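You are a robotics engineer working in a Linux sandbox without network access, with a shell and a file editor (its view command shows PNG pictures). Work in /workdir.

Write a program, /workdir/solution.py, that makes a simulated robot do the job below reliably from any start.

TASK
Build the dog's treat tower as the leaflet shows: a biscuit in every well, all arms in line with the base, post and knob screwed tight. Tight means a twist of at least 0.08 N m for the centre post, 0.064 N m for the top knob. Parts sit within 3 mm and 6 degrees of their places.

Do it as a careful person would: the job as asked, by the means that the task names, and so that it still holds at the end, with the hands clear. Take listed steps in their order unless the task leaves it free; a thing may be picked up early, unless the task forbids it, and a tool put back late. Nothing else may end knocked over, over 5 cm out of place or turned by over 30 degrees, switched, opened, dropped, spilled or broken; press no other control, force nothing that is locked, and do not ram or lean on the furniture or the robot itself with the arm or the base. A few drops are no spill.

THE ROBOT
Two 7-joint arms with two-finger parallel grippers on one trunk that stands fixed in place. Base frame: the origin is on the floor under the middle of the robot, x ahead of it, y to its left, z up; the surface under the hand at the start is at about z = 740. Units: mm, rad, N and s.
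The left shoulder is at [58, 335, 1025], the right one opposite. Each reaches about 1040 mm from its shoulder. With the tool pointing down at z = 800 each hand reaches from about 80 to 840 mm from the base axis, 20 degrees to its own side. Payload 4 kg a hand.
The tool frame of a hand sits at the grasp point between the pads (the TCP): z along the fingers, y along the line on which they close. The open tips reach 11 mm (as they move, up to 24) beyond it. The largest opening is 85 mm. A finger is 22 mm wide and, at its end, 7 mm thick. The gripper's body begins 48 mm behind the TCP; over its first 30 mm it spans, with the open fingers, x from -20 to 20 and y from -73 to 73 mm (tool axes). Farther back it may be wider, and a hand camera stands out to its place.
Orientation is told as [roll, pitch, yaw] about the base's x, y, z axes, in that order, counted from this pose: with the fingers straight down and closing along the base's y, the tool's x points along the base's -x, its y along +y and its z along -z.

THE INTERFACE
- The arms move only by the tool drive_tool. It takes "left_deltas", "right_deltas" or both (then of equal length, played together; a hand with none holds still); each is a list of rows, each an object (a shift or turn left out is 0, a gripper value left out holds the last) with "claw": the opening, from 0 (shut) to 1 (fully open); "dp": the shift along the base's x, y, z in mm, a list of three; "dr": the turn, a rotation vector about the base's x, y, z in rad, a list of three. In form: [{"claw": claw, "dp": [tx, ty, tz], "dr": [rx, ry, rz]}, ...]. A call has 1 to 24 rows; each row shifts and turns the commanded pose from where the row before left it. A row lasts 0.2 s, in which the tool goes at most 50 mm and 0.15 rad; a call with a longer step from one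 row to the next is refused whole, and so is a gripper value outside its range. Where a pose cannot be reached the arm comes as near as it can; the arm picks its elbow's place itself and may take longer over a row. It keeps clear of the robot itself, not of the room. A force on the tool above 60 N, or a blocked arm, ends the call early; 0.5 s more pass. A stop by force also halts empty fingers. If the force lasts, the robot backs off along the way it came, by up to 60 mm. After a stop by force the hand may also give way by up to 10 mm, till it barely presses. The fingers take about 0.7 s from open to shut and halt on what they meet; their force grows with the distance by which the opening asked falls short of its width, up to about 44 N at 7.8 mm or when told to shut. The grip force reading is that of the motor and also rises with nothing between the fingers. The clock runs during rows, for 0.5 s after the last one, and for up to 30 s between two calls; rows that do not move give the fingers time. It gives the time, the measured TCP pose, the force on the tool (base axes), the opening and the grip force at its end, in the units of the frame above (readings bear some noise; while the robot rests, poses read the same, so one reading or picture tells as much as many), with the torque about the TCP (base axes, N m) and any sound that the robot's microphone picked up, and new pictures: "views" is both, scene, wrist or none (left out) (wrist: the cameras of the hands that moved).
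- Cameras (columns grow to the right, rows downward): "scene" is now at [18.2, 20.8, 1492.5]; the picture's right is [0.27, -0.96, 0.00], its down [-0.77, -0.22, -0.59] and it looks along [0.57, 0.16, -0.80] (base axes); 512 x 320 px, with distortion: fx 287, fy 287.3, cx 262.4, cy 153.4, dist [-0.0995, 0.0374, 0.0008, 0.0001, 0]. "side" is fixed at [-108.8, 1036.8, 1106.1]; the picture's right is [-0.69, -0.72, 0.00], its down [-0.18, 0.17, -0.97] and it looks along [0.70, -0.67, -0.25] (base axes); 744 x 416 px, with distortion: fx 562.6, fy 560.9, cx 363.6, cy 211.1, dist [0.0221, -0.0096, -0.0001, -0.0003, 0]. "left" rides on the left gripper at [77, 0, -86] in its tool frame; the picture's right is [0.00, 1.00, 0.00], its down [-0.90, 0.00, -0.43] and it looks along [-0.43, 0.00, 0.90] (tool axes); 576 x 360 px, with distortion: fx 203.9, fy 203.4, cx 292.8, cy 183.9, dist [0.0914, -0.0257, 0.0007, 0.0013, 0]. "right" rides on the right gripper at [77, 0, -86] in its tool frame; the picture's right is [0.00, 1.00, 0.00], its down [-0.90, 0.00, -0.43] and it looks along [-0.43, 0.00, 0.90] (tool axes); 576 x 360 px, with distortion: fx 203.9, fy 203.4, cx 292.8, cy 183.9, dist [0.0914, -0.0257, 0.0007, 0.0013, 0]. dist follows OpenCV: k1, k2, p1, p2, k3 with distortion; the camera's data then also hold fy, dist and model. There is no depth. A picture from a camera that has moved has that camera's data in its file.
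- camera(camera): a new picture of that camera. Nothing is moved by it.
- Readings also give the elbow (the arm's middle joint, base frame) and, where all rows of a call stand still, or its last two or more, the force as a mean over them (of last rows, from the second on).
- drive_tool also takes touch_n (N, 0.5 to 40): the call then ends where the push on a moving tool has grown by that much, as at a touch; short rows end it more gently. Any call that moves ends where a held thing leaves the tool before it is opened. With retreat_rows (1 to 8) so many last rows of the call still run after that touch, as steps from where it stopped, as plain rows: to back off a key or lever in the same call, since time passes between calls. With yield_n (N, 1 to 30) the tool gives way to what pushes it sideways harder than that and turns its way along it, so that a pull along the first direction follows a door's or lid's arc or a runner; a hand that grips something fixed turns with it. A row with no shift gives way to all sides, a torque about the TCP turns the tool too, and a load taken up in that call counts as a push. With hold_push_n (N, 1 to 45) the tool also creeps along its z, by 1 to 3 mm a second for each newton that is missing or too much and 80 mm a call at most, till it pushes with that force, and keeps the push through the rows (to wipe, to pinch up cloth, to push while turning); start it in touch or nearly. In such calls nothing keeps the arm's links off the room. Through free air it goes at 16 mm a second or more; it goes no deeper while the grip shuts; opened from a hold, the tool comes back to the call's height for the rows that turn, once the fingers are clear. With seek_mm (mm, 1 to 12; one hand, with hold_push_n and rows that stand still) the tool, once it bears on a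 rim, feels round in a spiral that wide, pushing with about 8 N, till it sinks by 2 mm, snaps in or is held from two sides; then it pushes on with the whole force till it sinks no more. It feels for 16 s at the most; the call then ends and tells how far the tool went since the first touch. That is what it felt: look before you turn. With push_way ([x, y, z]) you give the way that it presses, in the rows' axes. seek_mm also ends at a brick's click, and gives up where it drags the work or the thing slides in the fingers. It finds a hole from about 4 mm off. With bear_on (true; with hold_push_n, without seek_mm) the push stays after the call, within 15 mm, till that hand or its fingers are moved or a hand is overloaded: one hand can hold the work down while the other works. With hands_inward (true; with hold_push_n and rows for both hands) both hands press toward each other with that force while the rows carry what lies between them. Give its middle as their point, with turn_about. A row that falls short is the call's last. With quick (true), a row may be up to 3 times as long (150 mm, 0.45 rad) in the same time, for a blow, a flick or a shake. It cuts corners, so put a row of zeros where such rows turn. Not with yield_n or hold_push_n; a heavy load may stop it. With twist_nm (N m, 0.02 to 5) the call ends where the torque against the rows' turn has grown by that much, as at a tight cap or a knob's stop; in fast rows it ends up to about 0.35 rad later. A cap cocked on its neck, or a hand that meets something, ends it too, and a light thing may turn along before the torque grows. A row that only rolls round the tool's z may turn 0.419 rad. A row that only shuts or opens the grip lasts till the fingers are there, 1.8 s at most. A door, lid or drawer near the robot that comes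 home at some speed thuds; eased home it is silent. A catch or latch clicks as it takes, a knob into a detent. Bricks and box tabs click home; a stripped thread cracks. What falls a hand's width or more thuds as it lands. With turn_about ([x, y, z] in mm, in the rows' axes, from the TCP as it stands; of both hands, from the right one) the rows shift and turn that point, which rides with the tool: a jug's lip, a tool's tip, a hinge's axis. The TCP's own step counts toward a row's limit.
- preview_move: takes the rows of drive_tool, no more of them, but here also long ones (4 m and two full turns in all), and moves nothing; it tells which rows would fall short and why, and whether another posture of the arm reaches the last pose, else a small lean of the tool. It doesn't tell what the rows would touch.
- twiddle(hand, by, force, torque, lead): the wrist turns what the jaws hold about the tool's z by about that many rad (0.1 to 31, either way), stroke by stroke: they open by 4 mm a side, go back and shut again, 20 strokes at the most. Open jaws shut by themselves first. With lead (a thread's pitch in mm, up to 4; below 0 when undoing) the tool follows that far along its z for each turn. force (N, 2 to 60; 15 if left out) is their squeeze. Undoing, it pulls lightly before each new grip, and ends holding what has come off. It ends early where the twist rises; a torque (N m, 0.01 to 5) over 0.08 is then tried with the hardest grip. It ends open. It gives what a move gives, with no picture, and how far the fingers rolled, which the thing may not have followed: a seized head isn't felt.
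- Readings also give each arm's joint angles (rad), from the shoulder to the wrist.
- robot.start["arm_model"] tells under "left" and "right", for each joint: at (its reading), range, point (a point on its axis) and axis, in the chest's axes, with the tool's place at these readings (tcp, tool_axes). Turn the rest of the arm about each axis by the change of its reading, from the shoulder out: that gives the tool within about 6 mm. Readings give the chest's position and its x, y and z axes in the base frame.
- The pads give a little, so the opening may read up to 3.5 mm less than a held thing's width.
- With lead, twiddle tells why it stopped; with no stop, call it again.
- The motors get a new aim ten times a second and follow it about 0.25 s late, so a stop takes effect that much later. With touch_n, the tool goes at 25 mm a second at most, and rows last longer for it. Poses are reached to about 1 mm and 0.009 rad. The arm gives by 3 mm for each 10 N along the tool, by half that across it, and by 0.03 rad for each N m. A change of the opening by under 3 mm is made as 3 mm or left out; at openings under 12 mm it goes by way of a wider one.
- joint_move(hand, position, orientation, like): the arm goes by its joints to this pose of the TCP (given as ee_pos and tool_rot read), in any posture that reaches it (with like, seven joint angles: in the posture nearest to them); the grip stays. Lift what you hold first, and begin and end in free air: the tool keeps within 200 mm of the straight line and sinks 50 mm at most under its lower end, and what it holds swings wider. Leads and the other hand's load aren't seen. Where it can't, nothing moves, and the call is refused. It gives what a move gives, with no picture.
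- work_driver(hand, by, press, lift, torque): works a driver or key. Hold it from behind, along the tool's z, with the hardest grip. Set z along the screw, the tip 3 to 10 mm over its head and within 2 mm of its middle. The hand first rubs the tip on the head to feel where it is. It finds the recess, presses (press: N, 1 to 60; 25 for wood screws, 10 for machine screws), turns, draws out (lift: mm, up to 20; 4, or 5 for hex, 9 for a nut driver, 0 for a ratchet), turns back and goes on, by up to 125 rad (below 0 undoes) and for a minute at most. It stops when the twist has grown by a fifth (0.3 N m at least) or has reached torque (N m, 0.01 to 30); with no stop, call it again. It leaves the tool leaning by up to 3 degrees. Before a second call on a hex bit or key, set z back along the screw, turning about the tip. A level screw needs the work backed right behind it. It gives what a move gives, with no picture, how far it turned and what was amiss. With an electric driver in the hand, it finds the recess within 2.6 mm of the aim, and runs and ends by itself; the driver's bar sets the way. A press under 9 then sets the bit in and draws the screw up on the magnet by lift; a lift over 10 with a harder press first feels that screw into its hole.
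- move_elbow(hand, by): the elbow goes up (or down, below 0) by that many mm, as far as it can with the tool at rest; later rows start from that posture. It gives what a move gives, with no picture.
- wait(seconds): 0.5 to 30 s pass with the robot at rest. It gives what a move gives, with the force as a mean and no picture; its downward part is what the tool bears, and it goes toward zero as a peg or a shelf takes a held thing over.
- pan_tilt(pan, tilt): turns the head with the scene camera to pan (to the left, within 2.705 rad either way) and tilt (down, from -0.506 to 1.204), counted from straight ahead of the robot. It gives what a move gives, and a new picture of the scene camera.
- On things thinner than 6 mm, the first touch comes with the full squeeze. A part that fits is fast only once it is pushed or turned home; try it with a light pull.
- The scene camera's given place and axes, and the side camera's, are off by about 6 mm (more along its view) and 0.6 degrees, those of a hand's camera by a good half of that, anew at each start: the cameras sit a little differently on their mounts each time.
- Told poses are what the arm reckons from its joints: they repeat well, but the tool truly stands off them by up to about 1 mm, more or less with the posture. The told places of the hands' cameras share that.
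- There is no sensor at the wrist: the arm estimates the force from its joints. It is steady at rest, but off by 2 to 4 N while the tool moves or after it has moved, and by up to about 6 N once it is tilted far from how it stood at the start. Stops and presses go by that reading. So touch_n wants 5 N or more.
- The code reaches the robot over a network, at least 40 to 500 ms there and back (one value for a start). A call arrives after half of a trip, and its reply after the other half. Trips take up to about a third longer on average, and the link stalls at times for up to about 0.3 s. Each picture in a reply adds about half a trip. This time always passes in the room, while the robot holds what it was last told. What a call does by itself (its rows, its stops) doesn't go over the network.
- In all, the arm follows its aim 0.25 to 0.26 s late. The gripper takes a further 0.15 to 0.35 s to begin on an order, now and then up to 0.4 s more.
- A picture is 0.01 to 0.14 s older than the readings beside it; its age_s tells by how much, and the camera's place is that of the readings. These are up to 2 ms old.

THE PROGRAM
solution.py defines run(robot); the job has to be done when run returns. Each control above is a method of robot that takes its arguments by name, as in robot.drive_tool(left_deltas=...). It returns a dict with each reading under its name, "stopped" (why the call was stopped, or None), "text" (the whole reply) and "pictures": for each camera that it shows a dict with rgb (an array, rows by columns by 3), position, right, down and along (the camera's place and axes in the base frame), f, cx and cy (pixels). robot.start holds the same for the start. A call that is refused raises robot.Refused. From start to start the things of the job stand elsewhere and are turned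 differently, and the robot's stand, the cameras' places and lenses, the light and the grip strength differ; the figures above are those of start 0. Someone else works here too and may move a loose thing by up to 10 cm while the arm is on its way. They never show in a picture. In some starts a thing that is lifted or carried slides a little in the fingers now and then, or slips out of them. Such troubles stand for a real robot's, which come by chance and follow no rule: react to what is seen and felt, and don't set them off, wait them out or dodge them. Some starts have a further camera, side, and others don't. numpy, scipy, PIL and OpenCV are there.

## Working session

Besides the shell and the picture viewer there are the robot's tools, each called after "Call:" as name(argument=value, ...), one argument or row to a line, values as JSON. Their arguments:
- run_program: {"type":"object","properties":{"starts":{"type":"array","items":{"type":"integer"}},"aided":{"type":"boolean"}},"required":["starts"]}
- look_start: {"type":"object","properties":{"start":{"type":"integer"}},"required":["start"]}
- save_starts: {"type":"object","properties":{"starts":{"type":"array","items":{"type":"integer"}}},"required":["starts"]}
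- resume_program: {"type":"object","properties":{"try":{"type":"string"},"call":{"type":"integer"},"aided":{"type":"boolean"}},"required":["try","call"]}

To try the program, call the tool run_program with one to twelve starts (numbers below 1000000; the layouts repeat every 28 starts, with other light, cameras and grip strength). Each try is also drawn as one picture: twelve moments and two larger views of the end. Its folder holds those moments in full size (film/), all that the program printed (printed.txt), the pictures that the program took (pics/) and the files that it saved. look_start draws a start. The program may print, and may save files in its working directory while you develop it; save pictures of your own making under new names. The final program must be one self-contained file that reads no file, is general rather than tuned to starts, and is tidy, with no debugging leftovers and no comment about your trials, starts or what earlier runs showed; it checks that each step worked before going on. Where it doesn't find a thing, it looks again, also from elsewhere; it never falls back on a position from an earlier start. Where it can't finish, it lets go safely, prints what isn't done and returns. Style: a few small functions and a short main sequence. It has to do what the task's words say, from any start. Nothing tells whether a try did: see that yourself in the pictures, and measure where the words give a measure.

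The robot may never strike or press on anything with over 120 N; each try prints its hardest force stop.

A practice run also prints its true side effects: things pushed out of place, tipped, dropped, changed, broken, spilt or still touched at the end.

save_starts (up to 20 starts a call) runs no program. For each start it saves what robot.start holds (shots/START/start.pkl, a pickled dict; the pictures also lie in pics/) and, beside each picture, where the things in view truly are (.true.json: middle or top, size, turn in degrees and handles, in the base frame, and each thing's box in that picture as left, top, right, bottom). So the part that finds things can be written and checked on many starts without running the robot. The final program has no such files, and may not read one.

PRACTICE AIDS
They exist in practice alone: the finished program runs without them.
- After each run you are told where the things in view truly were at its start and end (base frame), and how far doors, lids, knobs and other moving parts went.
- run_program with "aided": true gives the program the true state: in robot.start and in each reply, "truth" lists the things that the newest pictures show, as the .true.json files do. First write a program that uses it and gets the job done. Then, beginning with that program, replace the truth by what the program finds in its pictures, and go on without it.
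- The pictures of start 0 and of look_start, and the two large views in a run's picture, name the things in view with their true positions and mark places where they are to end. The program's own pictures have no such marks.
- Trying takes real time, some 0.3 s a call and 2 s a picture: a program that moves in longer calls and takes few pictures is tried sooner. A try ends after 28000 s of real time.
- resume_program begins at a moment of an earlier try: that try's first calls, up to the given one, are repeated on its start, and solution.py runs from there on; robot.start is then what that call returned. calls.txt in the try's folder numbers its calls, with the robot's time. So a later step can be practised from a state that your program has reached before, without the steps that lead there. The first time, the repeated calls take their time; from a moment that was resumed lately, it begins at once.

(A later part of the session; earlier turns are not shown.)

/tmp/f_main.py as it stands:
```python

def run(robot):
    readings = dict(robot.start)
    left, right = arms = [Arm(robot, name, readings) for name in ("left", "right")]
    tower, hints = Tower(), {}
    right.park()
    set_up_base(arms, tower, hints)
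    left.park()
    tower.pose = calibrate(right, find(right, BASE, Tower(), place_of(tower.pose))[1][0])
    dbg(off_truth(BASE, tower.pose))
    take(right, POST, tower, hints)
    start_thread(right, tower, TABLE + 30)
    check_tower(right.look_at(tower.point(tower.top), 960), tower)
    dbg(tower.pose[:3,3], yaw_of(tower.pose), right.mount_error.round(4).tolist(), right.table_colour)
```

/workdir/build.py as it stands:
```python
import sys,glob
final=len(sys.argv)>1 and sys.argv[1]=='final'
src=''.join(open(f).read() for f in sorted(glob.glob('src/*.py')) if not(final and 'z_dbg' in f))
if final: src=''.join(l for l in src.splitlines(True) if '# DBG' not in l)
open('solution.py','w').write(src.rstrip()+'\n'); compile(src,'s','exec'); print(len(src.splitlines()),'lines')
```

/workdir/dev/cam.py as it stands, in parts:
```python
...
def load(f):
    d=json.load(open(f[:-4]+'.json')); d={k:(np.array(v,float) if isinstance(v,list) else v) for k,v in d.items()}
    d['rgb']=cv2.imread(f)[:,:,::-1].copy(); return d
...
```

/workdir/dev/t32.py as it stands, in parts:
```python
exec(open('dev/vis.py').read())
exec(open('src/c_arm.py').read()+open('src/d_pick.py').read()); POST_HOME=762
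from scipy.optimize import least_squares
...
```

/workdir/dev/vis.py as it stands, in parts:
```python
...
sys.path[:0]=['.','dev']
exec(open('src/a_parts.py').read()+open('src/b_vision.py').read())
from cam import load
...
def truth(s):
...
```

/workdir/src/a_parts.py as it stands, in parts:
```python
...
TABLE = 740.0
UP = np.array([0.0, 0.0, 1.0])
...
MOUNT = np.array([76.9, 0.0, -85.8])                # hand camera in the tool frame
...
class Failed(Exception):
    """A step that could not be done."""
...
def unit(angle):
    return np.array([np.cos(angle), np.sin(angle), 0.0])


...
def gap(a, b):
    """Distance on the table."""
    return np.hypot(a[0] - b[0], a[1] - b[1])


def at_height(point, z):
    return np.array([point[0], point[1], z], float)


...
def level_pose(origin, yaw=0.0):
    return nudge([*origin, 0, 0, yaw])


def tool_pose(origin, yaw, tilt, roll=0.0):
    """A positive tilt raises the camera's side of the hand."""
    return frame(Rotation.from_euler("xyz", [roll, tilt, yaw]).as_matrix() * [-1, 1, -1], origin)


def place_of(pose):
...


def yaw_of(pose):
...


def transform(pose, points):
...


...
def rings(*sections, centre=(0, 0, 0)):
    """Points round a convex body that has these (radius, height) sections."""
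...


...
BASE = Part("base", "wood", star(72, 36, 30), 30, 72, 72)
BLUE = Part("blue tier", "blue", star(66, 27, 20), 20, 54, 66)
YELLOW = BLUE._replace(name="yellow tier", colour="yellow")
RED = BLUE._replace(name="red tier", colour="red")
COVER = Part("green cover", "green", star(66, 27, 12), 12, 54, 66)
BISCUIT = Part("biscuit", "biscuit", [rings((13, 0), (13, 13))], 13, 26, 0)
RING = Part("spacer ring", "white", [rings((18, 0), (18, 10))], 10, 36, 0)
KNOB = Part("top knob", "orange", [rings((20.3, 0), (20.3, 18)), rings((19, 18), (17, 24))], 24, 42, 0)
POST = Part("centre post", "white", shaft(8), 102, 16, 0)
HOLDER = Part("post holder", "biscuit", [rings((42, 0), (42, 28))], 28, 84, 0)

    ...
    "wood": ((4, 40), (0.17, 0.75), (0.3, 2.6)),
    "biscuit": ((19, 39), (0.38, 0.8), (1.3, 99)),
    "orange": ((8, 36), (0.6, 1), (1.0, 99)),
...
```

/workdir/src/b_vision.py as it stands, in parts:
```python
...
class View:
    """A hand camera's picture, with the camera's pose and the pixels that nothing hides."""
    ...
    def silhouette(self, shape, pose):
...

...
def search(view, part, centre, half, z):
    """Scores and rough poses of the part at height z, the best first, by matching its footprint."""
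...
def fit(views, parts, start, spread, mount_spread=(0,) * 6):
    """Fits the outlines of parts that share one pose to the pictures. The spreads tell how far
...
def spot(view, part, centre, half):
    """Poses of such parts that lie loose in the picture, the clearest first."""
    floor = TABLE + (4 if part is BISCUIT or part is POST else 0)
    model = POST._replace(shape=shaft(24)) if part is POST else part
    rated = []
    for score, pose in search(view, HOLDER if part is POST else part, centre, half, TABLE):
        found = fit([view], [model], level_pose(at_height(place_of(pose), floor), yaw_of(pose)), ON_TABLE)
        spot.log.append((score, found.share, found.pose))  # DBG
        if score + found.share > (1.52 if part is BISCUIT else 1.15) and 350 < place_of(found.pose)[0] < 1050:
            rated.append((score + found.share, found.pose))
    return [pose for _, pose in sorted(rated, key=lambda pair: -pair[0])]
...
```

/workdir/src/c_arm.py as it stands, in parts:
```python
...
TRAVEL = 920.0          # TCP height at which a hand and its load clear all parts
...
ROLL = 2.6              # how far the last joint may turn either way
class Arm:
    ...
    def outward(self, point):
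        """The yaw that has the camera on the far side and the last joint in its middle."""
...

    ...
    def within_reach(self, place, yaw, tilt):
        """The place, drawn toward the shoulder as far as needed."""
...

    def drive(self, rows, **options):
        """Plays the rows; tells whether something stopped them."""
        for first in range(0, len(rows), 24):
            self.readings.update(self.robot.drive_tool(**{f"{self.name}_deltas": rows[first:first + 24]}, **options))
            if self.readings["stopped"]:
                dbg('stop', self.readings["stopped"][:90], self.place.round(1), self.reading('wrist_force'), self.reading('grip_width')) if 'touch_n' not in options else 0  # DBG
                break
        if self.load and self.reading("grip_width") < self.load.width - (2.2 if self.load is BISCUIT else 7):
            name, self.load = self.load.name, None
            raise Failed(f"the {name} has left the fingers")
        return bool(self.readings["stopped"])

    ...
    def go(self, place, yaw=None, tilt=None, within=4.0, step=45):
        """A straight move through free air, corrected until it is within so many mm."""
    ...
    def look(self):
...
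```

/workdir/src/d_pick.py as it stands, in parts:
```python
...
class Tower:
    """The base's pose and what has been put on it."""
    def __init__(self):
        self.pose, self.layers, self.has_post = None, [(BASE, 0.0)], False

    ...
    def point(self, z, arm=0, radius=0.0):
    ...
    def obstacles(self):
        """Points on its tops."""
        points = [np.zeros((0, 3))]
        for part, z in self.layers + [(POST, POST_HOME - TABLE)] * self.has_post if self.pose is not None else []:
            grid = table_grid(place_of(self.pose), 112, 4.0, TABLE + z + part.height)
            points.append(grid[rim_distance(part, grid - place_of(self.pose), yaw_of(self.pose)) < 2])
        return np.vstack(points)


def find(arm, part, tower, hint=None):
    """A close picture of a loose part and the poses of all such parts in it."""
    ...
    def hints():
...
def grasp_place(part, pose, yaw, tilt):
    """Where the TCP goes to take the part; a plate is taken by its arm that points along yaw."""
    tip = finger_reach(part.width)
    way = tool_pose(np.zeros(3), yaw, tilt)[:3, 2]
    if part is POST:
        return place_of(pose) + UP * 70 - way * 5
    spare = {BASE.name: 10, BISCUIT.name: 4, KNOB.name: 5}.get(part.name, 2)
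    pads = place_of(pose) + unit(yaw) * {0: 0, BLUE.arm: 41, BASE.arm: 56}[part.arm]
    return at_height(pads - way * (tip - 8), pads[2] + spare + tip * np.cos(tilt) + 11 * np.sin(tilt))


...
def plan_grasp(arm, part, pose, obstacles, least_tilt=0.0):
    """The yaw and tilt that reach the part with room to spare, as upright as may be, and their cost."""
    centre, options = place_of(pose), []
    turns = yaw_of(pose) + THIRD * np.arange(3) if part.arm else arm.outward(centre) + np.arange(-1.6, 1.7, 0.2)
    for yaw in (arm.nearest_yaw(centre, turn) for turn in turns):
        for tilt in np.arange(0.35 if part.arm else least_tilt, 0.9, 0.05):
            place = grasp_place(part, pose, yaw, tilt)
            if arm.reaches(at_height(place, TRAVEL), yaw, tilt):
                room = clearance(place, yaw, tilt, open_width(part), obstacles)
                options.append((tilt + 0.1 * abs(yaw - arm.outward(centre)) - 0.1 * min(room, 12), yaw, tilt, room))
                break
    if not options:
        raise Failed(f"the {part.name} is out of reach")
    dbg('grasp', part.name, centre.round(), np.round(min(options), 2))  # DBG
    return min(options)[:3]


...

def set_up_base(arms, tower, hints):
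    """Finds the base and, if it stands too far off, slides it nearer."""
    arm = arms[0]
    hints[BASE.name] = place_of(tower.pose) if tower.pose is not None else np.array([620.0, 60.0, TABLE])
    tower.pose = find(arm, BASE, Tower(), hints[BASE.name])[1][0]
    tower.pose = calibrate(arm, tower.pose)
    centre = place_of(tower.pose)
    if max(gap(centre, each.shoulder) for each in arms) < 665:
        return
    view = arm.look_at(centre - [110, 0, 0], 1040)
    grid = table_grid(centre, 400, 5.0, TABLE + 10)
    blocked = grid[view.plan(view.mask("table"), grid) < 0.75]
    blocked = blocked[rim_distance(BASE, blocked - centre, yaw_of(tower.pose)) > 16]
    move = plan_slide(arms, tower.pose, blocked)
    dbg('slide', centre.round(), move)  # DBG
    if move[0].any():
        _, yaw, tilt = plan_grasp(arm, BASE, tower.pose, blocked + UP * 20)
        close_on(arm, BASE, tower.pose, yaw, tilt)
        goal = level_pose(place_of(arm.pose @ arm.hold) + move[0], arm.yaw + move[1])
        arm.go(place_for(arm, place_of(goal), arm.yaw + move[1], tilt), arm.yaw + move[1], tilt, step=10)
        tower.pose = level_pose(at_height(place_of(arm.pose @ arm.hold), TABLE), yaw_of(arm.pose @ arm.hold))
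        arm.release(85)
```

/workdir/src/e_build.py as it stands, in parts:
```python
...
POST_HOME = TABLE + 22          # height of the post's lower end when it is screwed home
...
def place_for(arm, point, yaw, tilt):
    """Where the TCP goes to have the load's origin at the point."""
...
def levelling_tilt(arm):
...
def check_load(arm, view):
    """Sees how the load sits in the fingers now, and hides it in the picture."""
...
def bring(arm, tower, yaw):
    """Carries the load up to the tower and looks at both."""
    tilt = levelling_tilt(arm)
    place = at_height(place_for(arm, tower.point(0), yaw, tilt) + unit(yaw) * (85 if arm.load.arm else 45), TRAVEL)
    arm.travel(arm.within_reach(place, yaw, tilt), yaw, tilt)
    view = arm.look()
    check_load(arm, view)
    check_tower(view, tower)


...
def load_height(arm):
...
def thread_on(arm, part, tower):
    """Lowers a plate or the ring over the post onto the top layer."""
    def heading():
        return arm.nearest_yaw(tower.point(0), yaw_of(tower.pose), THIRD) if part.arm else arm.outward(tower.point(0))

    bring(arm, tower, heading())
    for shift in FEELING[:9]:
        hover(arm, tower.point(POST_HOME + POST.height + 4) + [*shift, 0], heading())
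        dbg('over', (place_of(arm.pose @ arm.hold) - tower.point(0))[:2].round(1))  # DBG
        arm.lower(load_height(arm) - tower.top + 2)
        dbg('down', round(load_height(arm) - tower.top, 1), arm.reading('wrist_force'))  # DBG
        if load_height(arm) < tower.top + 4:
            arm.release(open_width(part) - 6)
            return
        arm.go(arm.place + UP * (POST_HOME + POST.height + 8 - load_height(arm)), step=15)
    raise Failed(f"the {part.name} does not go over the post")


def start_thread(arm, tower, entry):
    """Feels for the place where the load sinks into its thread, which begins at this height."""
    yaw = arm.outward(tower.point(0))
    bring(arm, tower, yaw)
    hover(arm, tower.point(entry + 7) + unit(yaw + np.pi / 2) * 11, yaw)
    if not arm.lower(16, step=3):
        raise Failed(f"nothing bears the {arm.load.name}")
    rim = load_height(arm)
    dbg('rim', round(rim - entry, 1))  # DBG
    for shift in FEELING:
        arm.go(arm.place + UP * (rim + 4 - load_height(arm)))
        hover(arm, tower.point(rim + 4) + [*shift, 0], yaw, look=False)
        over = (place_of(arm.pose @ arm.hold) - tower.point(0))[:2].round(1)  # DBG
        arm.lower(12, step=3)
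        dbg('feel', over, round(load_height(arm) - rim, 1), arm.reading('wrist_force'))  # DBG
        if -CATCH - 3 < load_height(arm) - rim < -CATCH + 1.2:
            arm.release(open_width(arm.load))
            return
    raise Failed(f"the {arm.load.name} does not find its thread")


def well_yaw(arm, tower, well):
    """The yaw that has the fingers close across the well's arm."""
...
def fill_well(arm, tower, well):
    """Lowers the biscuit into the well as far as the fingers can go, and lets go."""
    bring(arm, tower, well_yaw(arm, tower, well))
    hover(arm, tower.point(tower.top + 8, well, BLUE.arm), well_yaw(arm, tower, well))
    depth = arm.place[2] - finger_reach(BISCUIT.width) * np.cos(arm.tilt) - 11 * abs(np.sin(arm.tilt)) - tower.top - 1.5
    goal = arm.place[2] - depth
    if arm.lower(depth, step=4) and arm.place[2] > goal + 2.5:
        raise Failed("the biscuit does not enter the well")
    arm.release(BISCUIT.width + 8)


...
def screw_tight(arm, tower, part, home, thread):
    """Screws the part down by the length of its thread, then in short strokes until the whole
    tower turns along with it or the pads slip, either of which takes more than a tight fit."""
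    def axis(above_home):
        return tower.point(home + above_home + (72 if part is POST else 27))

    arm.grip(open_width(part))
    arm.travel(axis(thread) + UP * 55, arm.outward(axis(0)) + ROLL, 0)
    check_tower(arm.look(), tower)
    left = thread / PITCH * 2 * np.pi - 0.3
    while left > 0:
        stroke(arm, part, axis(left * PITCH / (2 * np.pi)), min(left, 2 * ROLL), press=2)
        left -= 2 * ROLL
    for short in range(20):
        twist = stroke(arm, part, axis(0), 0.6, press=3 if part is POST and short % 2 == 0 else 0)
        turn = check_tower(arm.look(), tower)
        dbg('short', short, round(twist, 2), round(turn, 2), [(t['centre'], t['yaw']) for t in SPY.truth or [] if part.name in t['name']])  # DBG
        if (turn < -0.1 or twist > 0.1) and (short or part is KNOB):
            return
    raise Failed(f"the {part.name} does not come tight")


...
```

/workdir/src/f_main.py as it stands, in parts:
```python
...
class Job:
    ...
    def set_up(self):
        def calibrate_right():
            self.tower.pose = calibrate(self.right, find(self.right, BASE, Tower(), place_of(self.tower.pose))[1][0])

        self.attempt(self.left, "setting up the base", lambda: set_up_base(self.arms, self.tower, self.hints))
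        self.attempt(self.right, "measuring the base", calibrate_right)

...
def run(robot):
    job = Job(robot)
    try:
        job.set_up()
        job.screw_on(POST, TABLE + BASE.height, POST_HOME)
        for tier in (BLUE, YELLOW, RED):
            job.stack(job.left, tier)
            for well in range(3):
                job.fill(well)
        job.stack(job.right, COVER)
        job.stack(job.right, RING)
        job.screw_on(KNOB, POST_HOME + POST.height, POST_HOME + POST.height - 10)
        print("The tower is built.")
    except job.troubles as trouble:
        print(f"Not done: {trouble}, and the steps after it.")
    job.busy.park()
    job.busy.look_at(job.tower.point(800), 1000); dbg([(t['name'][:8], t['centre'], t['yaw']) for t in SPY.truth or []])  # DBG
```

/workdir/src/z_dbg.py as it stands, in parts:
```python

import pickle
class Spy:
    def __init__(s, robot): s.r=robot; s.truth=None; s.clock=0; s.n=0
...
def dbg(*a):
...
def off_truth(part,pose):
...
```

View /workdir/v/a.png

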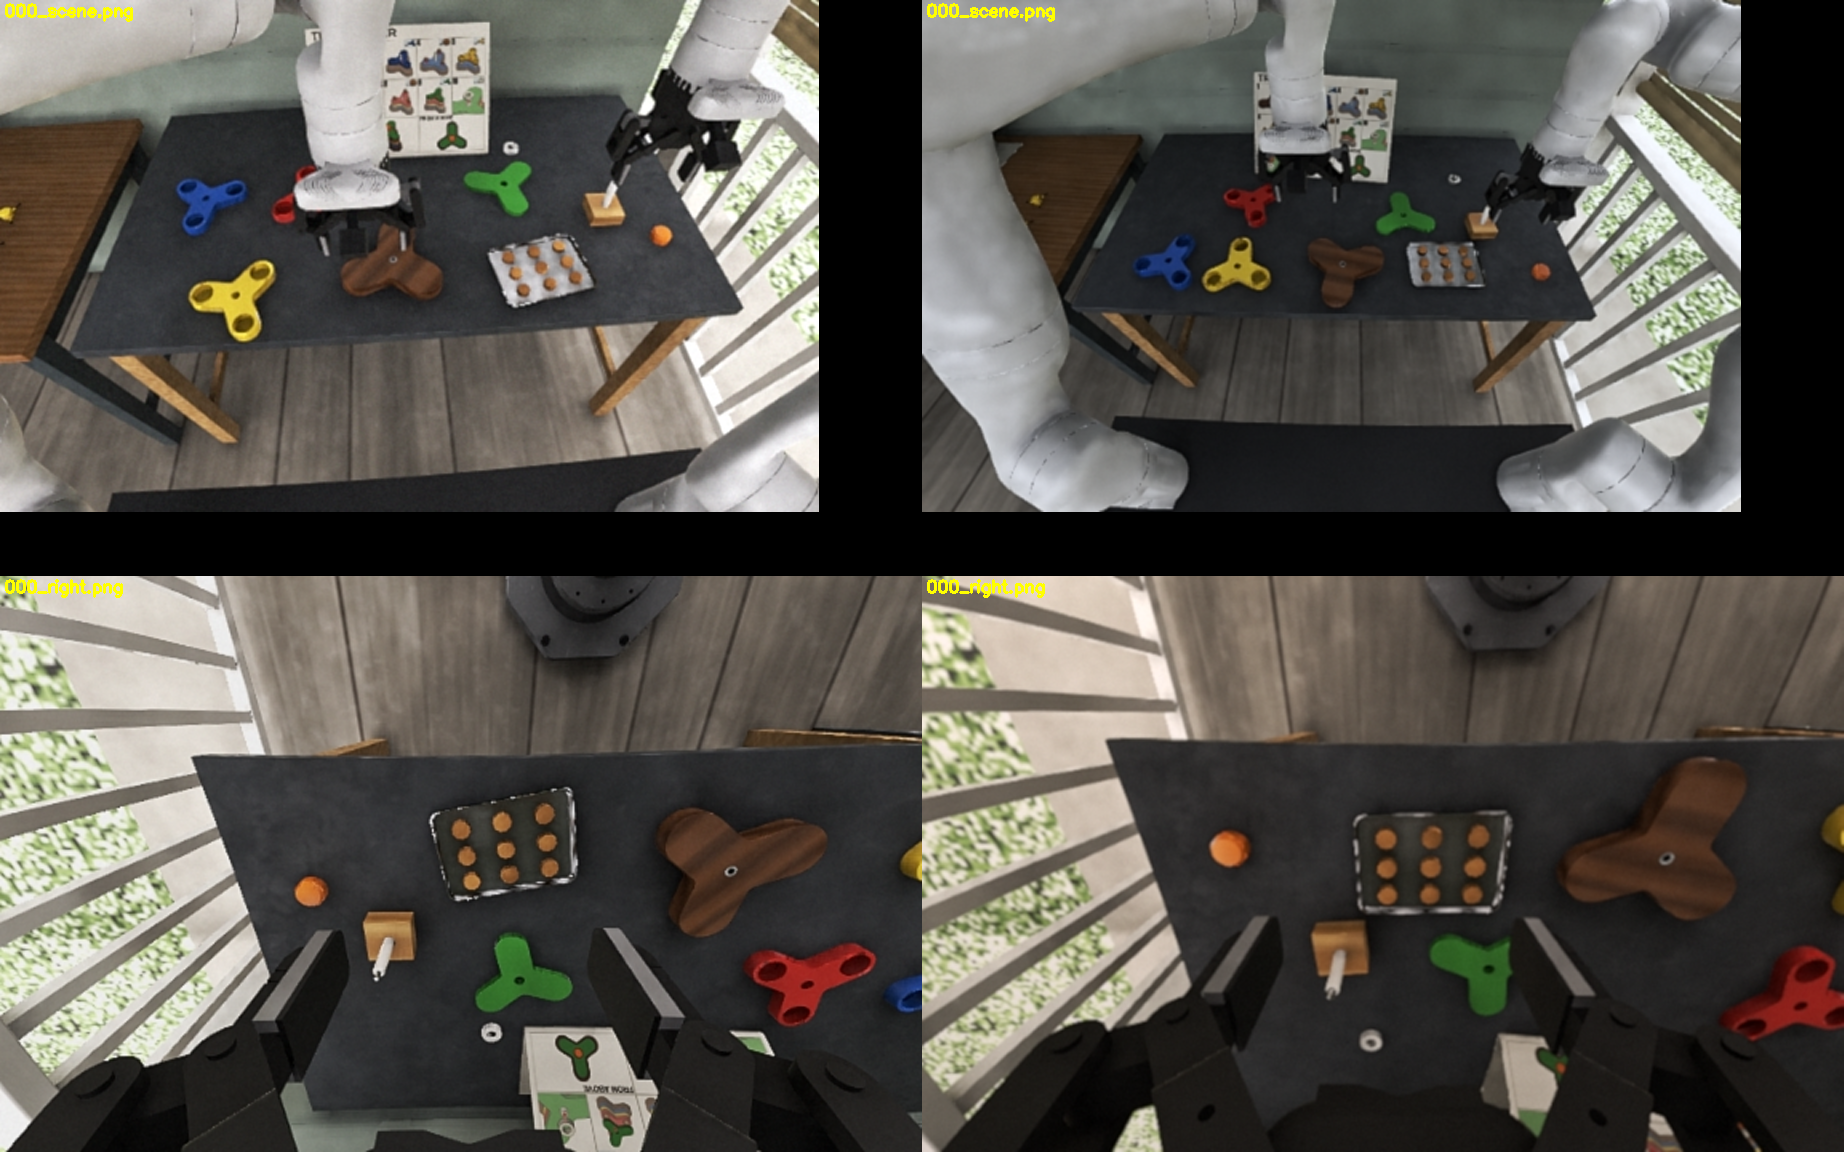

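```bash
cd /workdir; cat > dev/ed.py <<'E'
import re
def sub(f,a,b,n=1):
    s=open('src/'+f).read(); assert s.count(a)>=1,(f,a); assert n==0 or s.count(a)==n,(f,a,s.count(a)); open('src/'+f,'w').write(s.replace(a,b))
def setdef(f,name,text):
    """replace a top-level def/class"""
    s=open('src/'+f).read(); m=re.search(r'^(def|class) '+name+r'\b.*?(?=^\S(?<![ )\]])|\Z)',s,re.S|re.M) 
    i=re.search(r'^(def|class) '+name+r'\b',s,re.M).start(); j=s.find('\n\n\n',i); j=len(s) if j<0 else j+3
    t=text.strip('\n'); open('src/'+f,'w').write(s[:i]+(t+('\n\n\n' if j<len(s) else '\n') if t else '')+s[j:])
E
cat > /tmp/e1.py <<'E'
exec(open('dev/ed.py').read())
sub('a_parts.py','[rings((13, 0), (13, 13))], 13','[rings((11.7, 0), (12.7, 1), (12.7, 12), (11.7, 13))], 13')
sub('a_parts.py','[rings((20.3, 0), (20.3, 18)), rings((19, 18), (17, 24))]','[rings((18.5, 0), (20.2, 2.5), (20.2, 17), (17.5, 22), (12, 24))]')
sub('a_parts.py','"biscuit": ((19, 39), (0.38, 0.8), (1.3, 99)),','"biscuit": ((18, 39), (0.38, 0.85), (0.7, 99)),')
sub('a_parts.py','    "wood":','    "grey": ((-60, 300), (0, 0.28), (0.7, 99)),\n    "wood":')
setdef('d_pick.py','calibrate','''
def calibrate(arm, tower):
    """Finds the base, and how the camera sits on the hand, by turning and shifting the hand over it."""
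    view, poses = find(arm, BASE, Tower(), place_of(tower.pose))
    centre, views = at_height(place_of(poses[0]), TRAVEL + 15), [view]
    centre = arm.within_reach(centre, arm.outward(centre), 0)
    for turn, drop, back in ((0.8, 0, 90), (2.35, 0, 0), (0.8, 110, 0), (-2.35, 110, 0), (-0.8, 0, 0), (-0.8, 50, 90)):
        yaw = arm.outward(centre) + turn
        arm.go(centre + unit(yaw) * back - UP * drop, yaw, 0, within=1.5)
        views.append(arm.look())
    found = fit(views, [BASE], poses[0], (8, 8, 0.5, 0, 0, 0.1), (3, 3, 4, 0.006, 0.006, 0.006))
    dbg('calib', fit.last[0].round(3), round(found.share, 2), 'rms', np.sqrt(np.average(np.minimum(fit.last[1]**2,1), weights=fit.last[2])).round(2))  # DBG
    if found.share < 0.8:
        raise Failed("the pictures of the base do not agree")
    arm.mount_error = arm.mount_error @ found.mount
    tower.pose = level_pose(at_height(place_of(found.pose), TABLE), yaw_of(found.pose))
''')
sub('d_pick.py','''    hints[BASE.name] = place_of(tower.pose) if tower.pose is not None else np.array([620.0, 60.0, TABLE])
    tower.pose = find(arm, BASE, Tower(), hints[BASE.name])[1][0]
    tower.pose = calibrate(arm, tower.pose)
''','''    calibrate(arm, tower)
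''')
sub('d_pick.py','def set_up_base(arms, tower, hints):','def set_up_base(arms, tower):')
sub('d_pick.py','self.pose, self.layers, self.has_post = None, [(BASE, 0.0)], False','self.pose, self.layers, self.has_post = level_pose([620, 60, TABLE]), [(BASE, 0.0)], False')
sub('d_pick.py','''        points = [np.zeros((0, 3))]
        for part, z in self.layers + [(POST, POST_HOME - TABLE)] * self.has_post if self.pose is not None else []:''','''        points = []
        for part, z in self.layers + [(POST, POST_HOME - TABLE)] * self.has_post:''')
sub('d_pick.py','pads - way * (tip - 8),','pads - way * (tip - 8 - 5 * tilt),')
sub('d_pick.py','np.arange(0.35 if part.arm else least_tilt, 0.9, 0.05)','np.arange(0.35 if part.arm else 0.6 if part is RING else least_tilt, 0.9, 0.05)')
sub('f_main.py','''        def calibrate_right():
            self.tower.pose = calibrate(self.right, find(self.right, BASE, Tower(), place_of(self.tower.pose))[1][0])

''','')
sub('f_main.py','set_up_base(self.arms, self.tower, self.hints)','set_up_base(self.arms, self.tower)')
sub('f_main.py','"measuring the base", calibrate_right)','"measuring the base", lambda: calibrate(self.right, self.tower))')
sub('f_main.py','            for well in range(3):\n','            for well in range(3):\n                if SKIP: break  # DBG\n')
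sub('z_dbg.py','import pickle\n','SKIP=True\n')
sub('c_arm.py','''            name, self.load = self.load.name, None
''','''            name, self.load = self.load.name, None
            dbg('LOST', self.place.round(), self.readings["stopped"], self.readings["text"][-300:] if 'thud' in self.readings["text"] else '')  # DBG
''')
sub('e_build.py','(85 if arm.load.arm else 45)','(45 if arm.load in (BISCUIT, POST, KNOB) else 85)')
sub('e_build.py','(45 if arm.load in (BISCUIT, POST, KNOB) else 85)','(45 + 100 * min(tilt, 0.4))')
setdef('e_build.py','hover','''
def hover(arm, point, yaw, within=0.6):
    """Holds the load level, with its origin at the point and turned to yaw."""
    tilt = levelling_tilt(arm)
    yaw -= yaw_of(tool_pose(np.zeros(3), 0, tilt) @ arm.hold)
    place = place_for(arm, point, yaw, tilt)
    move = arm.travel if gap(place, arm.place) > 20 else arm.go
    move(place, yaw, tilt, within)


def sight_post(arm, tower, yaw):
    """Looks through the load's hole at the post's shoulder. Returns where that is."""
    shoulder = tower.point(POST_HOME + 90)
    ray = transform(tool_pose(np.zeros(3), yaw, levelling_tilt(arm)), place_of(arm.hold) - MOUNT)
    hover(arm, shoulder + ray * 55 / ray[2], yaw, within=1.5)
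    view = arm.look()
    check_load(arm, view)
    hole = [view.silhouette([rings((8, z))], view.tool @ arm.hold) for z in (0, arm.load.height)]
    view.free = np.maximum(view.free, hole[0] * hole[1])
    found = fit([view], [SHOULDER], level_pose(shoulder), (2, 2, 0, 0, 0, 0))
    dbg('sight', round(found.share, 2), found.points, fit.last[0][[0, 1, 12]].round(2), off_truth(POST, found.pose))  # DBG
    return place_of(found.pose) if found.share > 0.5 else shoulder
''')
sub('a_parts.py','HOLDER = ','SHOULDER = POST._replace(colour="grey", shape=[rings((8, -4), (8, -1), (7, 0))])\nHOLDER = ')
sub('e_build.py','''        hover(arm, tower.point(POST_HOME + POST.height + 4) + [*shift, 0], heading())
''','''        hover(arm, sight_post(arm, tower, heading()) + [*shift, 10], heading())
''')
sub('e_build.py','''        arm.go(arm.place + UP * (POST_HOME + POST.height + 8 - load_height(arm)), step=15)
''','''        arm.go(arm.place + UP * (POST_HOME + POST.height + 8 - load_height(arm)), step=15)
''')
sub('e_build.py','''    hover(arm, tower.point(entry + 7) + unit(yaw + np.pi / 2) * 11, yaw)
''','''    beside = unit(yaw + np.pi / 2) * 11
    hover(arm, tower.point(entry + 15) + beside, yaw, within=4)
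    check_load(arm, arm.look())
    hover(arm, tower.point(entry + 7) + beside, yaw)
''')
sub('e_build.py','yaw, look=False)','yaw)')
sub('e_build.py','''    hover(arm, tower.point(tower.top + 8, well, BLUE.arm), well_yaw(arm, tower, well))
''','''    hover(arm, tower.point(tower.top + 16, well, BLUE.arm), well_yaw(arm, tower, well), within=4)
    check_load(arm, arm.look())
    hover(arm, tower.point(tower.top + 8, well, BLUE.arm), well_yaw(arm, tower, well))
''')
sub('e_build.py','if (turn < -0.1 or twist > 0.1) and (short or part is KNOB):','if turn < -0.08 or part is POST and short and (twist > 0.1 or turn < -0.03):')
sub('e_build.py','''        left -= 2 * ROLL
''','''        left -= 2 * ROLL
        if part is KNOB: arm.look(); dbg([(t['centre'], t['yaw'], t['foot_top_z']) for t in SPY.truth or [] if part.name in t['name']])  # DBG
''')
E
python3 /tmp/e1.py && python3 build.py && cat > dev/reg.py <<'E'
# regression of spot() on the saved starts' hand pictures
exec(open('dev/vis.py').read())
names={'base':BASE,'blue':BLUE,'yellow':YELLOW,'red':RED,'green':COVER,'bisc':BISCUIT,'ring':RING,'knob':KNOB,'post':POST}
want=sys.argv[1:] or list(names)
tot={}
for s in range(28):
    T=truth(s)
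    for cam in ('left','right'):
        p=load(f'shots/{s}/pics/000_{cam}.png'); v=View(p,85,np.eye(4))
        for k in want:
            part=names[k]; tr=[c for n,c,a in T if k in n and not(k=='red' and 'tier' not in n)]
            ps=spot(v,part,np.array([640,200 if cam=='left' else -100,740.]),440)
            good=[q for q in ps if tr and min(gap(place_of(q),c) for c in tr)<12]
            t=tot.setdefault(k,[0,0]); t[0]+=len(good); t[1]+=len(ps)-len(good)
            if len(ps)>len(good) and tr and k!='bisc' or k=='bisc' and len(ps)>9: print(s,cam,k,[place_of(q).round()[:2] for q in ps if not any(q is g for g in good)])
            if k=='bisc' and ps:
                m=np.median([place_of(q) for q in ps],axis=0); far=[place_of(q).round()[:2] for q in ps if gap(place_of(q),m)>110]
                if far: print('far',s,cam,far)
print(tot)
E
time python3 dev/reg.py bisc knob post
```

```text
996 lines
27 left bisc [array([1025.,  234.])]
far 27 left [array([1025.,  234.])]
{'bisc': [412, 10], 'knob': [0, 27], 'post': [31, 0]}
real	1m2.724s
user	0m57.742s
sys	0m3.291s
```

```bash
cd /workdir; sed -i 's/350 < place_of(found.pose)\[0\] < 1050/350 < place_of(found.pose)[0] < 990/' src/b_vision.py; python3 build.py
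```

```text
996 lines
```

Call:
run_program(
  starts=[0,12,1],
  aided=true,
)

```text
start 0: the program ran to its end; ended at 616 s after 369 calls; force stops 0; side effects: none; picture: runs/019_start0/film.png
truly, at the start (base frame, mm): puzzle base middle [486.0, 168.0, 755.0], turned 175.0 degrees; blue tier middle [617.0, 642.0, 750.0], turned 49.0 degrees; round biscuit middle [441.0, -7.0, 750.0], turned -98.0 degrees; round biscuit middle [433.0, -62.0, 750.0], turned -81.0 degrees; round biscuit middle [425.0, -118.0, 750.0], turned -64.0 degrees; yellow tier middle [466.0, 422.0, 750.0], turned -90.0 degrees; round biscuit middle [481.0, -13.0, 750.0], turned -58.0 degrees; round biscuit middle [473.0, -68.0, 750.0], turned -41.0 degrees; round biscuit middle [464.0, -123.0, 750.0], turned -24.0 degrees; red tier middle [716.0, 376.0, 750.0], turned -26.0 degrees; round biscuit middle [520.0, -18.0, 750.0], turned -18.0 degrees; round biscuit middle [512.0, -74.0, 750.0], turned -1.0 degrees; round biscuit middle [504.0, -129.0, 750.0], turned 16.0 degrees; green cover middle [697.0, 33.0, 746.0], turned -88.0 degrees; spacer ring middle [533.0, -236.0, 745.0], turned -46.0 degrees; centre post middle [672.0, -221.0, 795.0], turned -112.0 degrees
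truly, at the end (base frame, mm): puzzle base middle [481.0, 170.0, 755.0], turned 158.0 degrees; blue tier middle [504.0, 190.0, 780.0], turned -81.0 degrees; round biscuit middle [441.0, -7.0, 750.0], turned -98.0 degrees; round biscuit middle [433.0, -62.0, 750.0], turned -81.0 degrees; round biscuit middle [425.0, -118.0, 750.0], turned -64.0 degrees; yellow tier middle [482.0, 171.0, 800.0], turned 160.0 degrees; round biscuit middle [481.0, -13.0, 750.0], turned -58.0 degrees; round biscuit middle [473.0, -68.0, 750.0], turned -41.0 degrees; round biscuit middle [464.0, -123.0, 750.0], turned -24.0 degrees; red tier middle [504.0, 189.0, 820.0], turned -81.0 degrees; round biscuit middle [520.0, -18.0, 750.0], turned -18.0 degrees; round biscuit middle [512.0, -74.0, 750.0], turned -1.0 degrees; round biscuit middle [504.0, -129.0, 750.0], turned 16.0 degrees; green cover middle [505.0, 189.0, 836.0], turned -80.0 degrees; spacer ring middle [488.0, 187.0, 847.0], turned -11.0 degrees; centre post middle [488.0, 187.0, 813.0], turned -89.0 degrees
6, 0.0] 0 0.48
[246 392] grip 36.0 44.0 [ 0.1 0.3 -0.7]
[250 399] load spacer ring 0.96 [ 0.01 -0.01 0.4  0.  -0.  0.  0.26] T[0.5, 0.7, 1.0] 0
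[250 399] tower 284 [1.1 0.9] -0.001 T[1.2, 2.1, 0.0] -0.3 0
[252 401] load spacer ring 0.93 [-0.05 -0.02 0.29 0.  -0.  0.  0.19] T[0.9, 0.4, 0.9] 0
[252 401] sight 0.75 15 [-0.71 -1.52 0.03] T[0.5, -0.1, 90.0] 0
[253 402] over [-1.2 -1.7]
[254 404] down 1.2 [-0.2 -1.7 5.8]
[259 410] tower 267 [-0.5 -0.7] 0.008 T[0.7, 1.4, 0.0] 0.1 0
[259 410] seen spacer ring 0.86 [-0.2 0.1] 0.0 T[0.4, 0.8, 0.0] 0
[259 410] ===== putting on the top knob
[264 415] grasp top knob [ 539. -352. 740.] [-1.2 -3.18 0.  70.14]
[268 420] hover top knob 0.9 [ 1.1 -1.3 0. ]  0.01
[271 427] grip 41.9 43.6 [ 1. -0.6 0.7]
[275 432] load top knob 0.91 [ 0.29 -0.09 -0.03 0.  0.  0.  -0.04] 
[275 432] tower 333 [ 0.7 -0.7] -0.001 T[1.4, 0.7, 0.0] 0.1 0
[278 436] load top knob 0.84 [ 0.17 0.01 0.05 0.  -0.01 0.  0. ] 
[280 439] rim -0.2
[285 444] feel [-0.8 -0.2] -3.4 [ 0.8 -0.2 1.9]
[290 450] tower 281 [-0.6 0.1] 0.004 T[0.9, 0.8, 0.0] 0.3 0
[290 450] seen top knob 0.91 [ 0.6 -0.6] 0.0 
[290 450] ===== tightening the top knob
[293 458] tower 342 [ 0. -0.7] -0.004 T[0.9, 0.0, 0.0] 0.1 0
[298 470] []
[304 486] []
[312 504] []
[318 520] []
[324 536] []
[330 552] []
[336 566] []
[343 575] tower 372 [ 0.2 -0. ] 0.002 T[1.1, 0.0, 0.0] 0.2 0
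[343 575] short 0 -0.01 0.0 []
[348 582] tower 383 [0.1 0.1] -0.001 T[1.3, 0.1, 0.0] 0.1 0
[348 582] short 1 0.01 -0.0 []
[355 592] tower 376 [-0.3 0.3] -0.0 T[1.0, 0.3, 0.0] 0.1 0
[355 592] short 2 -0.01 -0.0 []
[360 599] tower 364 [ 0.1 -0.3] 0.002 T[1.1, 0.0, 0.0] 0.2 0
[360 599] short 3 -0.03 0.0 []
[365 606] tower 364 [-0.1 0.1] -0.084 T[1.3, -0.3, 0.0] 1.4 0
[365 606] short 4 0.24 -0.08 []
The tower is built.
[369 616] [('puzzle b', [481.0, 170.0, 755.0], 158.0), ('blue tie', [504.0, 190.0, 780.0], -81.0), ('round bi', [441.0, -7.0, 750.0], -98.0), ('round bi', [433.0, -62.0, 750.0], -81.0), ('round bi', [425.0, -118.0, 750.0], -64.0), ('yellow t', [482.0, 171.0, 800.0], 160.0), ('round bi', [481.0, -13.0, 750.0], -58.0), ('round bi', [473.0, -68.0, 750.0], -41.0), ('round bi', [464.0, -123.0, 750.0], -24.0), ('red tier', [504.0, 189.0, 820.0], -81.0), ('round bi', [520.0, -18.0, 750.0], -18.0), ('round bi', [512.0, -74.0, 750.0], -1.0), ('round bi', [504.0, -129.0, 750.0], 16.0), ('green co', [505.0, 189.0, 836.0], -80.0), ('spacer r', [488.0, 187.0, 847.0], -11.0), ('centre p', [488.0, 187.0, 813.0], -89.0)]

start 12: the program ran to its end; ended at 648 s after 395 calls; force stops 0; side effects: none; picture: runs/019_start12/film.png
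truly, at the start (base frame, mm): puzzle base middle [542.0, 0.0, 755.0], turned 142.0 degrees; blue tier middle [770.0, 421.0, 750.0], turned -159.0 degrees; round biscuit middle [475.0, -233.0, 750.0], turned -80.0 degrees; round biscuit middle [485.0, -288.0, 750.0], turned -63.0 degrees; round biscuit middle [495.0, -343.0, 750.0], turned -46.0 degrees; yellow tier middle [500.0, 336.0, 750.0], turned -7.0 degrees; round biscuit middle [514.0, -226.0, 750.0], turned -40.0 degrees; round biscuit middle [524.0, -281.0, 750.0], turned -23.0 degrees; round biscuit middle [534.0, -336.0, 750.0], turned -6.0 degrees; red tier middle [775.0, 200.0, 750.0], turned -83.0 degrees; round biscuit middle [554.0, -218.0, 750.0], turned 0.0 degrees; round biscuit middle [564.0, -273.0, 750.0], turned 17.0 degrees; round biscuit middle [574.0, -329.0, 750.0], turned 34.0 degrees; green cover middle [749.0, -253.0, 746.0], turned 104.0 degrees; spacer ring middle [896.0, -293.0, 745.0], turned 69.0 degrees; centre post middle [668.0, -455.0, 795.0], turned -90.0 degrees
truly, at the end (base frame, mm): puzzle base middle [539.0, 6.0, 755.0], turned 116.0 degrees; blue tier middle [541.0, 6.0, 780.0], turned 117.0 degrees; round biscuit middle [475.0, -233.0, 750.0], turned -80.0 degrees; round biscuit middle [485.0, -288.0, 750.0], turned -63.0 degrees; round biscuit middle [495.0, -343.0, 750.0], turned -46.0 degrees; yellow tier middle [569.0, 5.0, 800.0], turned -123.0 degrees; round biscuit middle [514.0, -226.0, 750.0], turned -40.0 degrees; round biscuit middle [524.0, -281.0, 750.0], turned -23.0 degrees; round biscuit middle [534.0, -336.0, 750.0], turned -6.0 degrees; red tier middle [569.0, 5.0, 820.0], turned -123.0 degrees; round biscuit middle [554.0, -218.0, 750.0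], turned 0.0 degrees; round biscuit middle [564.0, -273.0, 750.0], turned 17.0 degrees; round biscuit middle [574.0, -329.0, 750.0], turned 34.0 degrees; green cover middle [541.0, 7.0, 836.0], turned 117.0 degrees; spacer ring middle [555.0, 14.0, 847.0], turned 94.0 degrees; centre post middle [555.0, 14.0, 813.0], turned -70.0 degrees
0 -0.2
[268 425] grip 35.6 39.4 [ 0.3 -0.4 -0. ]
[272 431] load spacer ring 1.0 [ 0.14 -0.02 -0.79 0.  0.  0.  -0.53] T[1.0, -0.4, 4.0] 0
[272 431] tower 260 [ 0.6 -0.5] 0.001 T[1.7, -1.1, 0.0] -0.4 0
[274 433] load spacer ring 0.98 [ 0.03 0.01 -0.61 0.  0.  0.  -0.42] T[0.5, -0.7, 3.5] 1
[274 433] sight 1.0 23 [-0.9  0.37 0.06] T[0.5, -0.4, 90.0] 0
[275 434] over [-1.3 0.5]
[276 436] down 3.4 [-2.1 -1.3 7.5]
[282 443] tower 273 [-0.1 0.5] 0.0 T[1.6, -0.6, 0.0] -0.4 0
[282 443] seen spacer ring 0.89 [-0.1 -0. ] 0.0 T[1.3, -0.3, 0.0] 0
[282 443] ===== putting on the top knob
[287 449] grasp top knob [ 591. -564. 740.] [-1.2 -3.55 0.  42.03]
[291 454] hover top knob 0.78 [ 0.9 -0.4 0. ]  -0.12
[294 460] grip 42.0 39.3 [-0.4 0.2 -0.1]
[298 467] load top knob 0.7 [ 0.47 -0.05 -0.34 0.  0.  0.  -0.18] 
[298 467] tower 368 [-0.3 -0. ] -0.0 T[1.3, -0.6, 0.0] -0.4 0
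[301 470] load top knob 0.52 [ 0.16 0.08 -0.33 0.  -0.  0.  -0.15] 
[303 474] rim -0.7
[306 477] feel [-0.1 -0.2] -3.5 [-1.4 -0.9 2.6]
[311 483] tower 267 [0.1 0.3] -0.001 T[1.4, -0.3, 0.0] -0.4 0
[311 483] seen top knob 0.98 [ 0.2 -1.1] 0.0 
[311 483] ===== tightening the top knob
[314 490] tower 370 [-0.8 -0.3] -0.004 T[0.6, -0.7, 0.0] -0.6 0
[319 501] []
[326 518] []
[334 535] []
[341 551] []
[347 566] []
[355 584] []
[362 598] []
[368 606] tower 475 [ 0.5 -0.2] 0.004 T[1.1, -0.8, 0.0] -0.4 0
[368 606] short 0 -0.04 0.0 []
[375 616] tower 490 [0.2 0.1] -0.0 T[1.3, -0.8, 0.0] -0.4 0
[375 616] short 1 0.09 -0.0 []
[381 624] tower 472 [-0.1 -0.2] 0.001 T[1.2, -1.0, 0.0] -0.4 0
[381 624] short 2 0.0 0.0 []
[386 632] tower 480 [0.1 0.4] -0.001 T[1.2, -0.6, 0.0] -0.4 0
[386 632] short 3 0.02 -0.0 []
[391 639] tower 486 [0.7 0. ] -0.134 T[1.5, -0.2, 0.0] 0.9 0
[391 639] short 4 0.44 -0.13 []
The tower is built.
[395 647] [('puzzle b', [539.0, 6.0, 755.0], 116.0), ('blue tie', [541.0, 6.0, 780.0], 117.0), ('round bi', [475.0, -233.0, 750.0], -80.0), ('round bi', [485.0, -288.0, 750.0], -63.0), ('round bi', [495.0, -343.0, 750.0], -46.0), ('yellow t', [569.0, 5.0, 800.0], -123.0), ('round bi', [514.0, -226.0, 750.0], -40.0), ('round bi', [524.0, -281.0, 750.0], -23.0), ('round bi', [534.0, -336.0, 750.0], -6.0), ('red tier', [569.0, 5.0, 820.0], -123.0), ('round bi', [554.0, -218.0, 750.0], 0.0), ('round bi', [564.0, -273.0, 750.0], 17.0), ('round bi', [574.0, -329.0, 750.0], 34.0), ('green co', [541.0, 7.0, 836.0], 117.0), ('spacer r', [555.0, 14.0, 847.0], 94.0), ('centre p', [555.0, 14.0, 813.0], -70.0)]

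start 1: the program ran to its end; ended at 803 s after 427 calls; force stops 0; side effects: none; picture: runs/019_start1/film.png
truly, at the start (base frame, mm): puzzle base middle [716.0, -42.0, 755.0], turned -87.0 degrees; blue tier middle [730.0, 468.0, 750.0], turned -146.0 degrees; round biscuit middle [574.0, -215.0, 750.0], turned -99.0 degrees; round biscuit middle [565.0, -271.0, 750.0], turned -82.0 degrees; round biscuit middle [556.0, -326.0, 750.0], turned -65.0 degrees; yellow tier middle [564.0, 210.0, 750.0], turned 94.0 degrees; round biscuit middle [613.0, -222.0, 750.0], turned -59.0 degrees; round biscuit middle [604.0, -277.0, 750.0], turned -42.0 degrees; round biscuit middle [595.0, -332.0, 750.0], turned -25.0 degrees; red tier middle [761.0, 219.0, 750.0], turned 173.0 degrees; round biscuit middle [653.0, -228.0, 750.0], turned -19.0 degrees; round biscuit middle [644.0, -283.0, 750.0], turned -2.0 degrees; round biscuit middle [635.0, -339.0, 750.0], turned 15.0 degrees; green cover middle [792.0, -261.0, 746.0], turned -95.0 degrees; spacer ring middle [695.0, -464.0, 745.0], turned -146.0 degrees; centre post middle [782.0, -421.0, 795.0], turned -98.0 degrees
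truly, at the end (base frame, mm): puzzle base middle [620.0, -8.0, 755.0], turned -102.0 degrees; blue tier middle [592.0, -17.0, 780.0], turned 138.0 degrees; round biscuit middle [574.0, -215.0, 750.0], turned -99.0 degrees; round biscuit middle [565.0, -271.0, 750.0], turned -82.0 degrees; round biscuit middle [556.0, -326.0, 750.0], turned -65.0 degrees; yellow tier middle [598.0, 11.0, 800.0], turned 18.0 degrees; round biscuit middle [613.0, -222.0, 750.0], turned -59.0 degrees; round biscuit middle [604.0, -277.0, 750.0], turned -42.0 degrees; round biscuit middle [595.0, -332.0, 750.0], turned -25.0 degrees; red tier middle [591.0, -17.0, 820.0], turned 138.0 degrees; round biscuit middle [653.0, -228.0, 750.0], turned -19.0 degrees; round biscuit middle [644.0, -283.0, 750.0], turned -2.0 degrees; round biscuit middle [635.0, -339.0, 750.0], turned 15.0 degrees; green cover middle [618.0, -8.0, 836.0], turned -102.0 degrees; spacer ring middle [602.0, -4.0, 847.0], turned -113.0 degrees; centre post middle [603.0, -4.0, 813.0], turned -75.0 degrees
d spacer ring 0.98 [ 0.01 -0.02 -0.39 0.  0.  0.  -0.29] T[0.4, 0.4, 6.1] 8
[294 536] sight 0.7 14 [-0.11 -0.31 0.13] T[-0.5, 0.1, 90.0] 0
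[297 540] over [-0.5 0.8]
[298 543] down 4.3 [ 0.6 0.7 -2.4]
[301 546] load spacer ring 0.98 [ 0.09 0.01 -0.32 0.  0.  0.  -0.24] T[0.0, 0.6, 2.7] 0
[301 546] sight 0.8 16 [-0.08 -0.28 0.05] T[-0.5, 0.1, 90.0] 0
[304 551] over [-2. -0.4]
[305 554] down 2.5 [ 1.7 1. -0.8]
[310 560] tower 320 [ 0. -0.6] 0.004 T[0.5, -0.1, 0.0] -0.4 0
[310 560] seen spacer ring 0.95 [-0.1 0.5] 0.0 T[0.6, 0.3, 0.0] 0
[310 560] ===== putting on the top knob
[315 567] grasp top knob [ 536. -480. 740.] [-1.2 -3.44 0.  57.42]
[319 573] hover top knob 0.97 [1.2 0.2 0. ]  -0.12
[322 580] grip 41.6 40.8 [ 0.8 -0.2 -0. ]
[326 587] load top knob 0.65 [ 0.43 0.03 -0.3  0.  0.  0.  -0.18] 
[326 587] tower 344 [-0.2 0.6] -0.002 T[0.3, 0.5, 0.0] -0.6 0
[329 590] load top knob 0.62 [ 0.25 0.11 -0.35 0.  -0.  0.  -0.19] 
[332 596] rim -1.2
[337 604] feel [ 0.1 -0.2] -3.4 [0.3 0.4 0.6]
[342 610] tower 332 [-0.1 -0.2] 0.004 T[0.2, 0.3, 0.0] -0.3 0
[342 610] seen top knob 0.91 [ 0.8 -1.3] 0.0 
[342 610] ===== tightening the top knob
[345 618] tower 366 [-0.5 0.3] -0.005 T[-0.3, 0.6, 0.0] -0.6 0
[350 631] []
[356 648] []
[363 667] []
[371 687] []
[377 704] []
[384 723] []
[391 740] []
[398 751] tower 409 [0.4 0.1] 0.005 T[0.2, 0.7, 0.0] -0.3 0
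[398 751] short 0 -0.02 0.0 []
[404 761] tower 402 [-0.1 -0.2] -0.001 T[0.1, 0.5, 0.0] -0.4 0
[404 761] short 1 0.0 -0.0 []
[411 774] tower 401 [ 0.1 -0.2] 0.001 T[0.2, 0.3, 0.0] -0.3 0
[411 774] short 2 -0.13 0.0 []
[416 782] tower 400 [0.2 0.2] 0.0 T[0.4, 0.5, 0.0] -0.3 0
[416 782] short 3 0.01 0.0 []
[423 793] tower 388 [-1. -0.1] -0.093 T[0.1, 0.5, 0.0] 0.4 0
[423 793] short 4 0.49 -0.09 []
The tower is built.
[427 802] [('puzzle b', [620.0, -8.0, 755.0], -102.0), ('blue tie', [592.0, -17.0, 780.0], 138.0), ('round bi', [574.0, -215.0, 750.0], -99.0), ('round bi', [565.0, -271.0, 750.0], -82.0), ('round bi', [556.0, -326.0, 750.0], -65.0), ('yellow t', [598.0, 11.0, 800.0], 18.0), ('round bi', [613.0, -222.0, 750.0], -59.0), ('round bi', [604.0, -277.0, 750.0], -42.0), ('round bi', [595.0, -332.0, 750.0], -25.0), ('red tier', [591.0, -17.0, 820.0], 138.0), ('round bi', [653.0, -228.0, 750.0], -19.0), ('round bi', [644.0, -283.0, 750.0], -2.0), ('round bi', [635.0, -339.0, 750.0], 15.0), ('green co', [618.0, -8.0, 836.0], -102.0), ('spacer r', [602.0, -4.0, 847.0], -113.0), ('centre p', [603.0, -4.0, 813.0], -75.0)]
```

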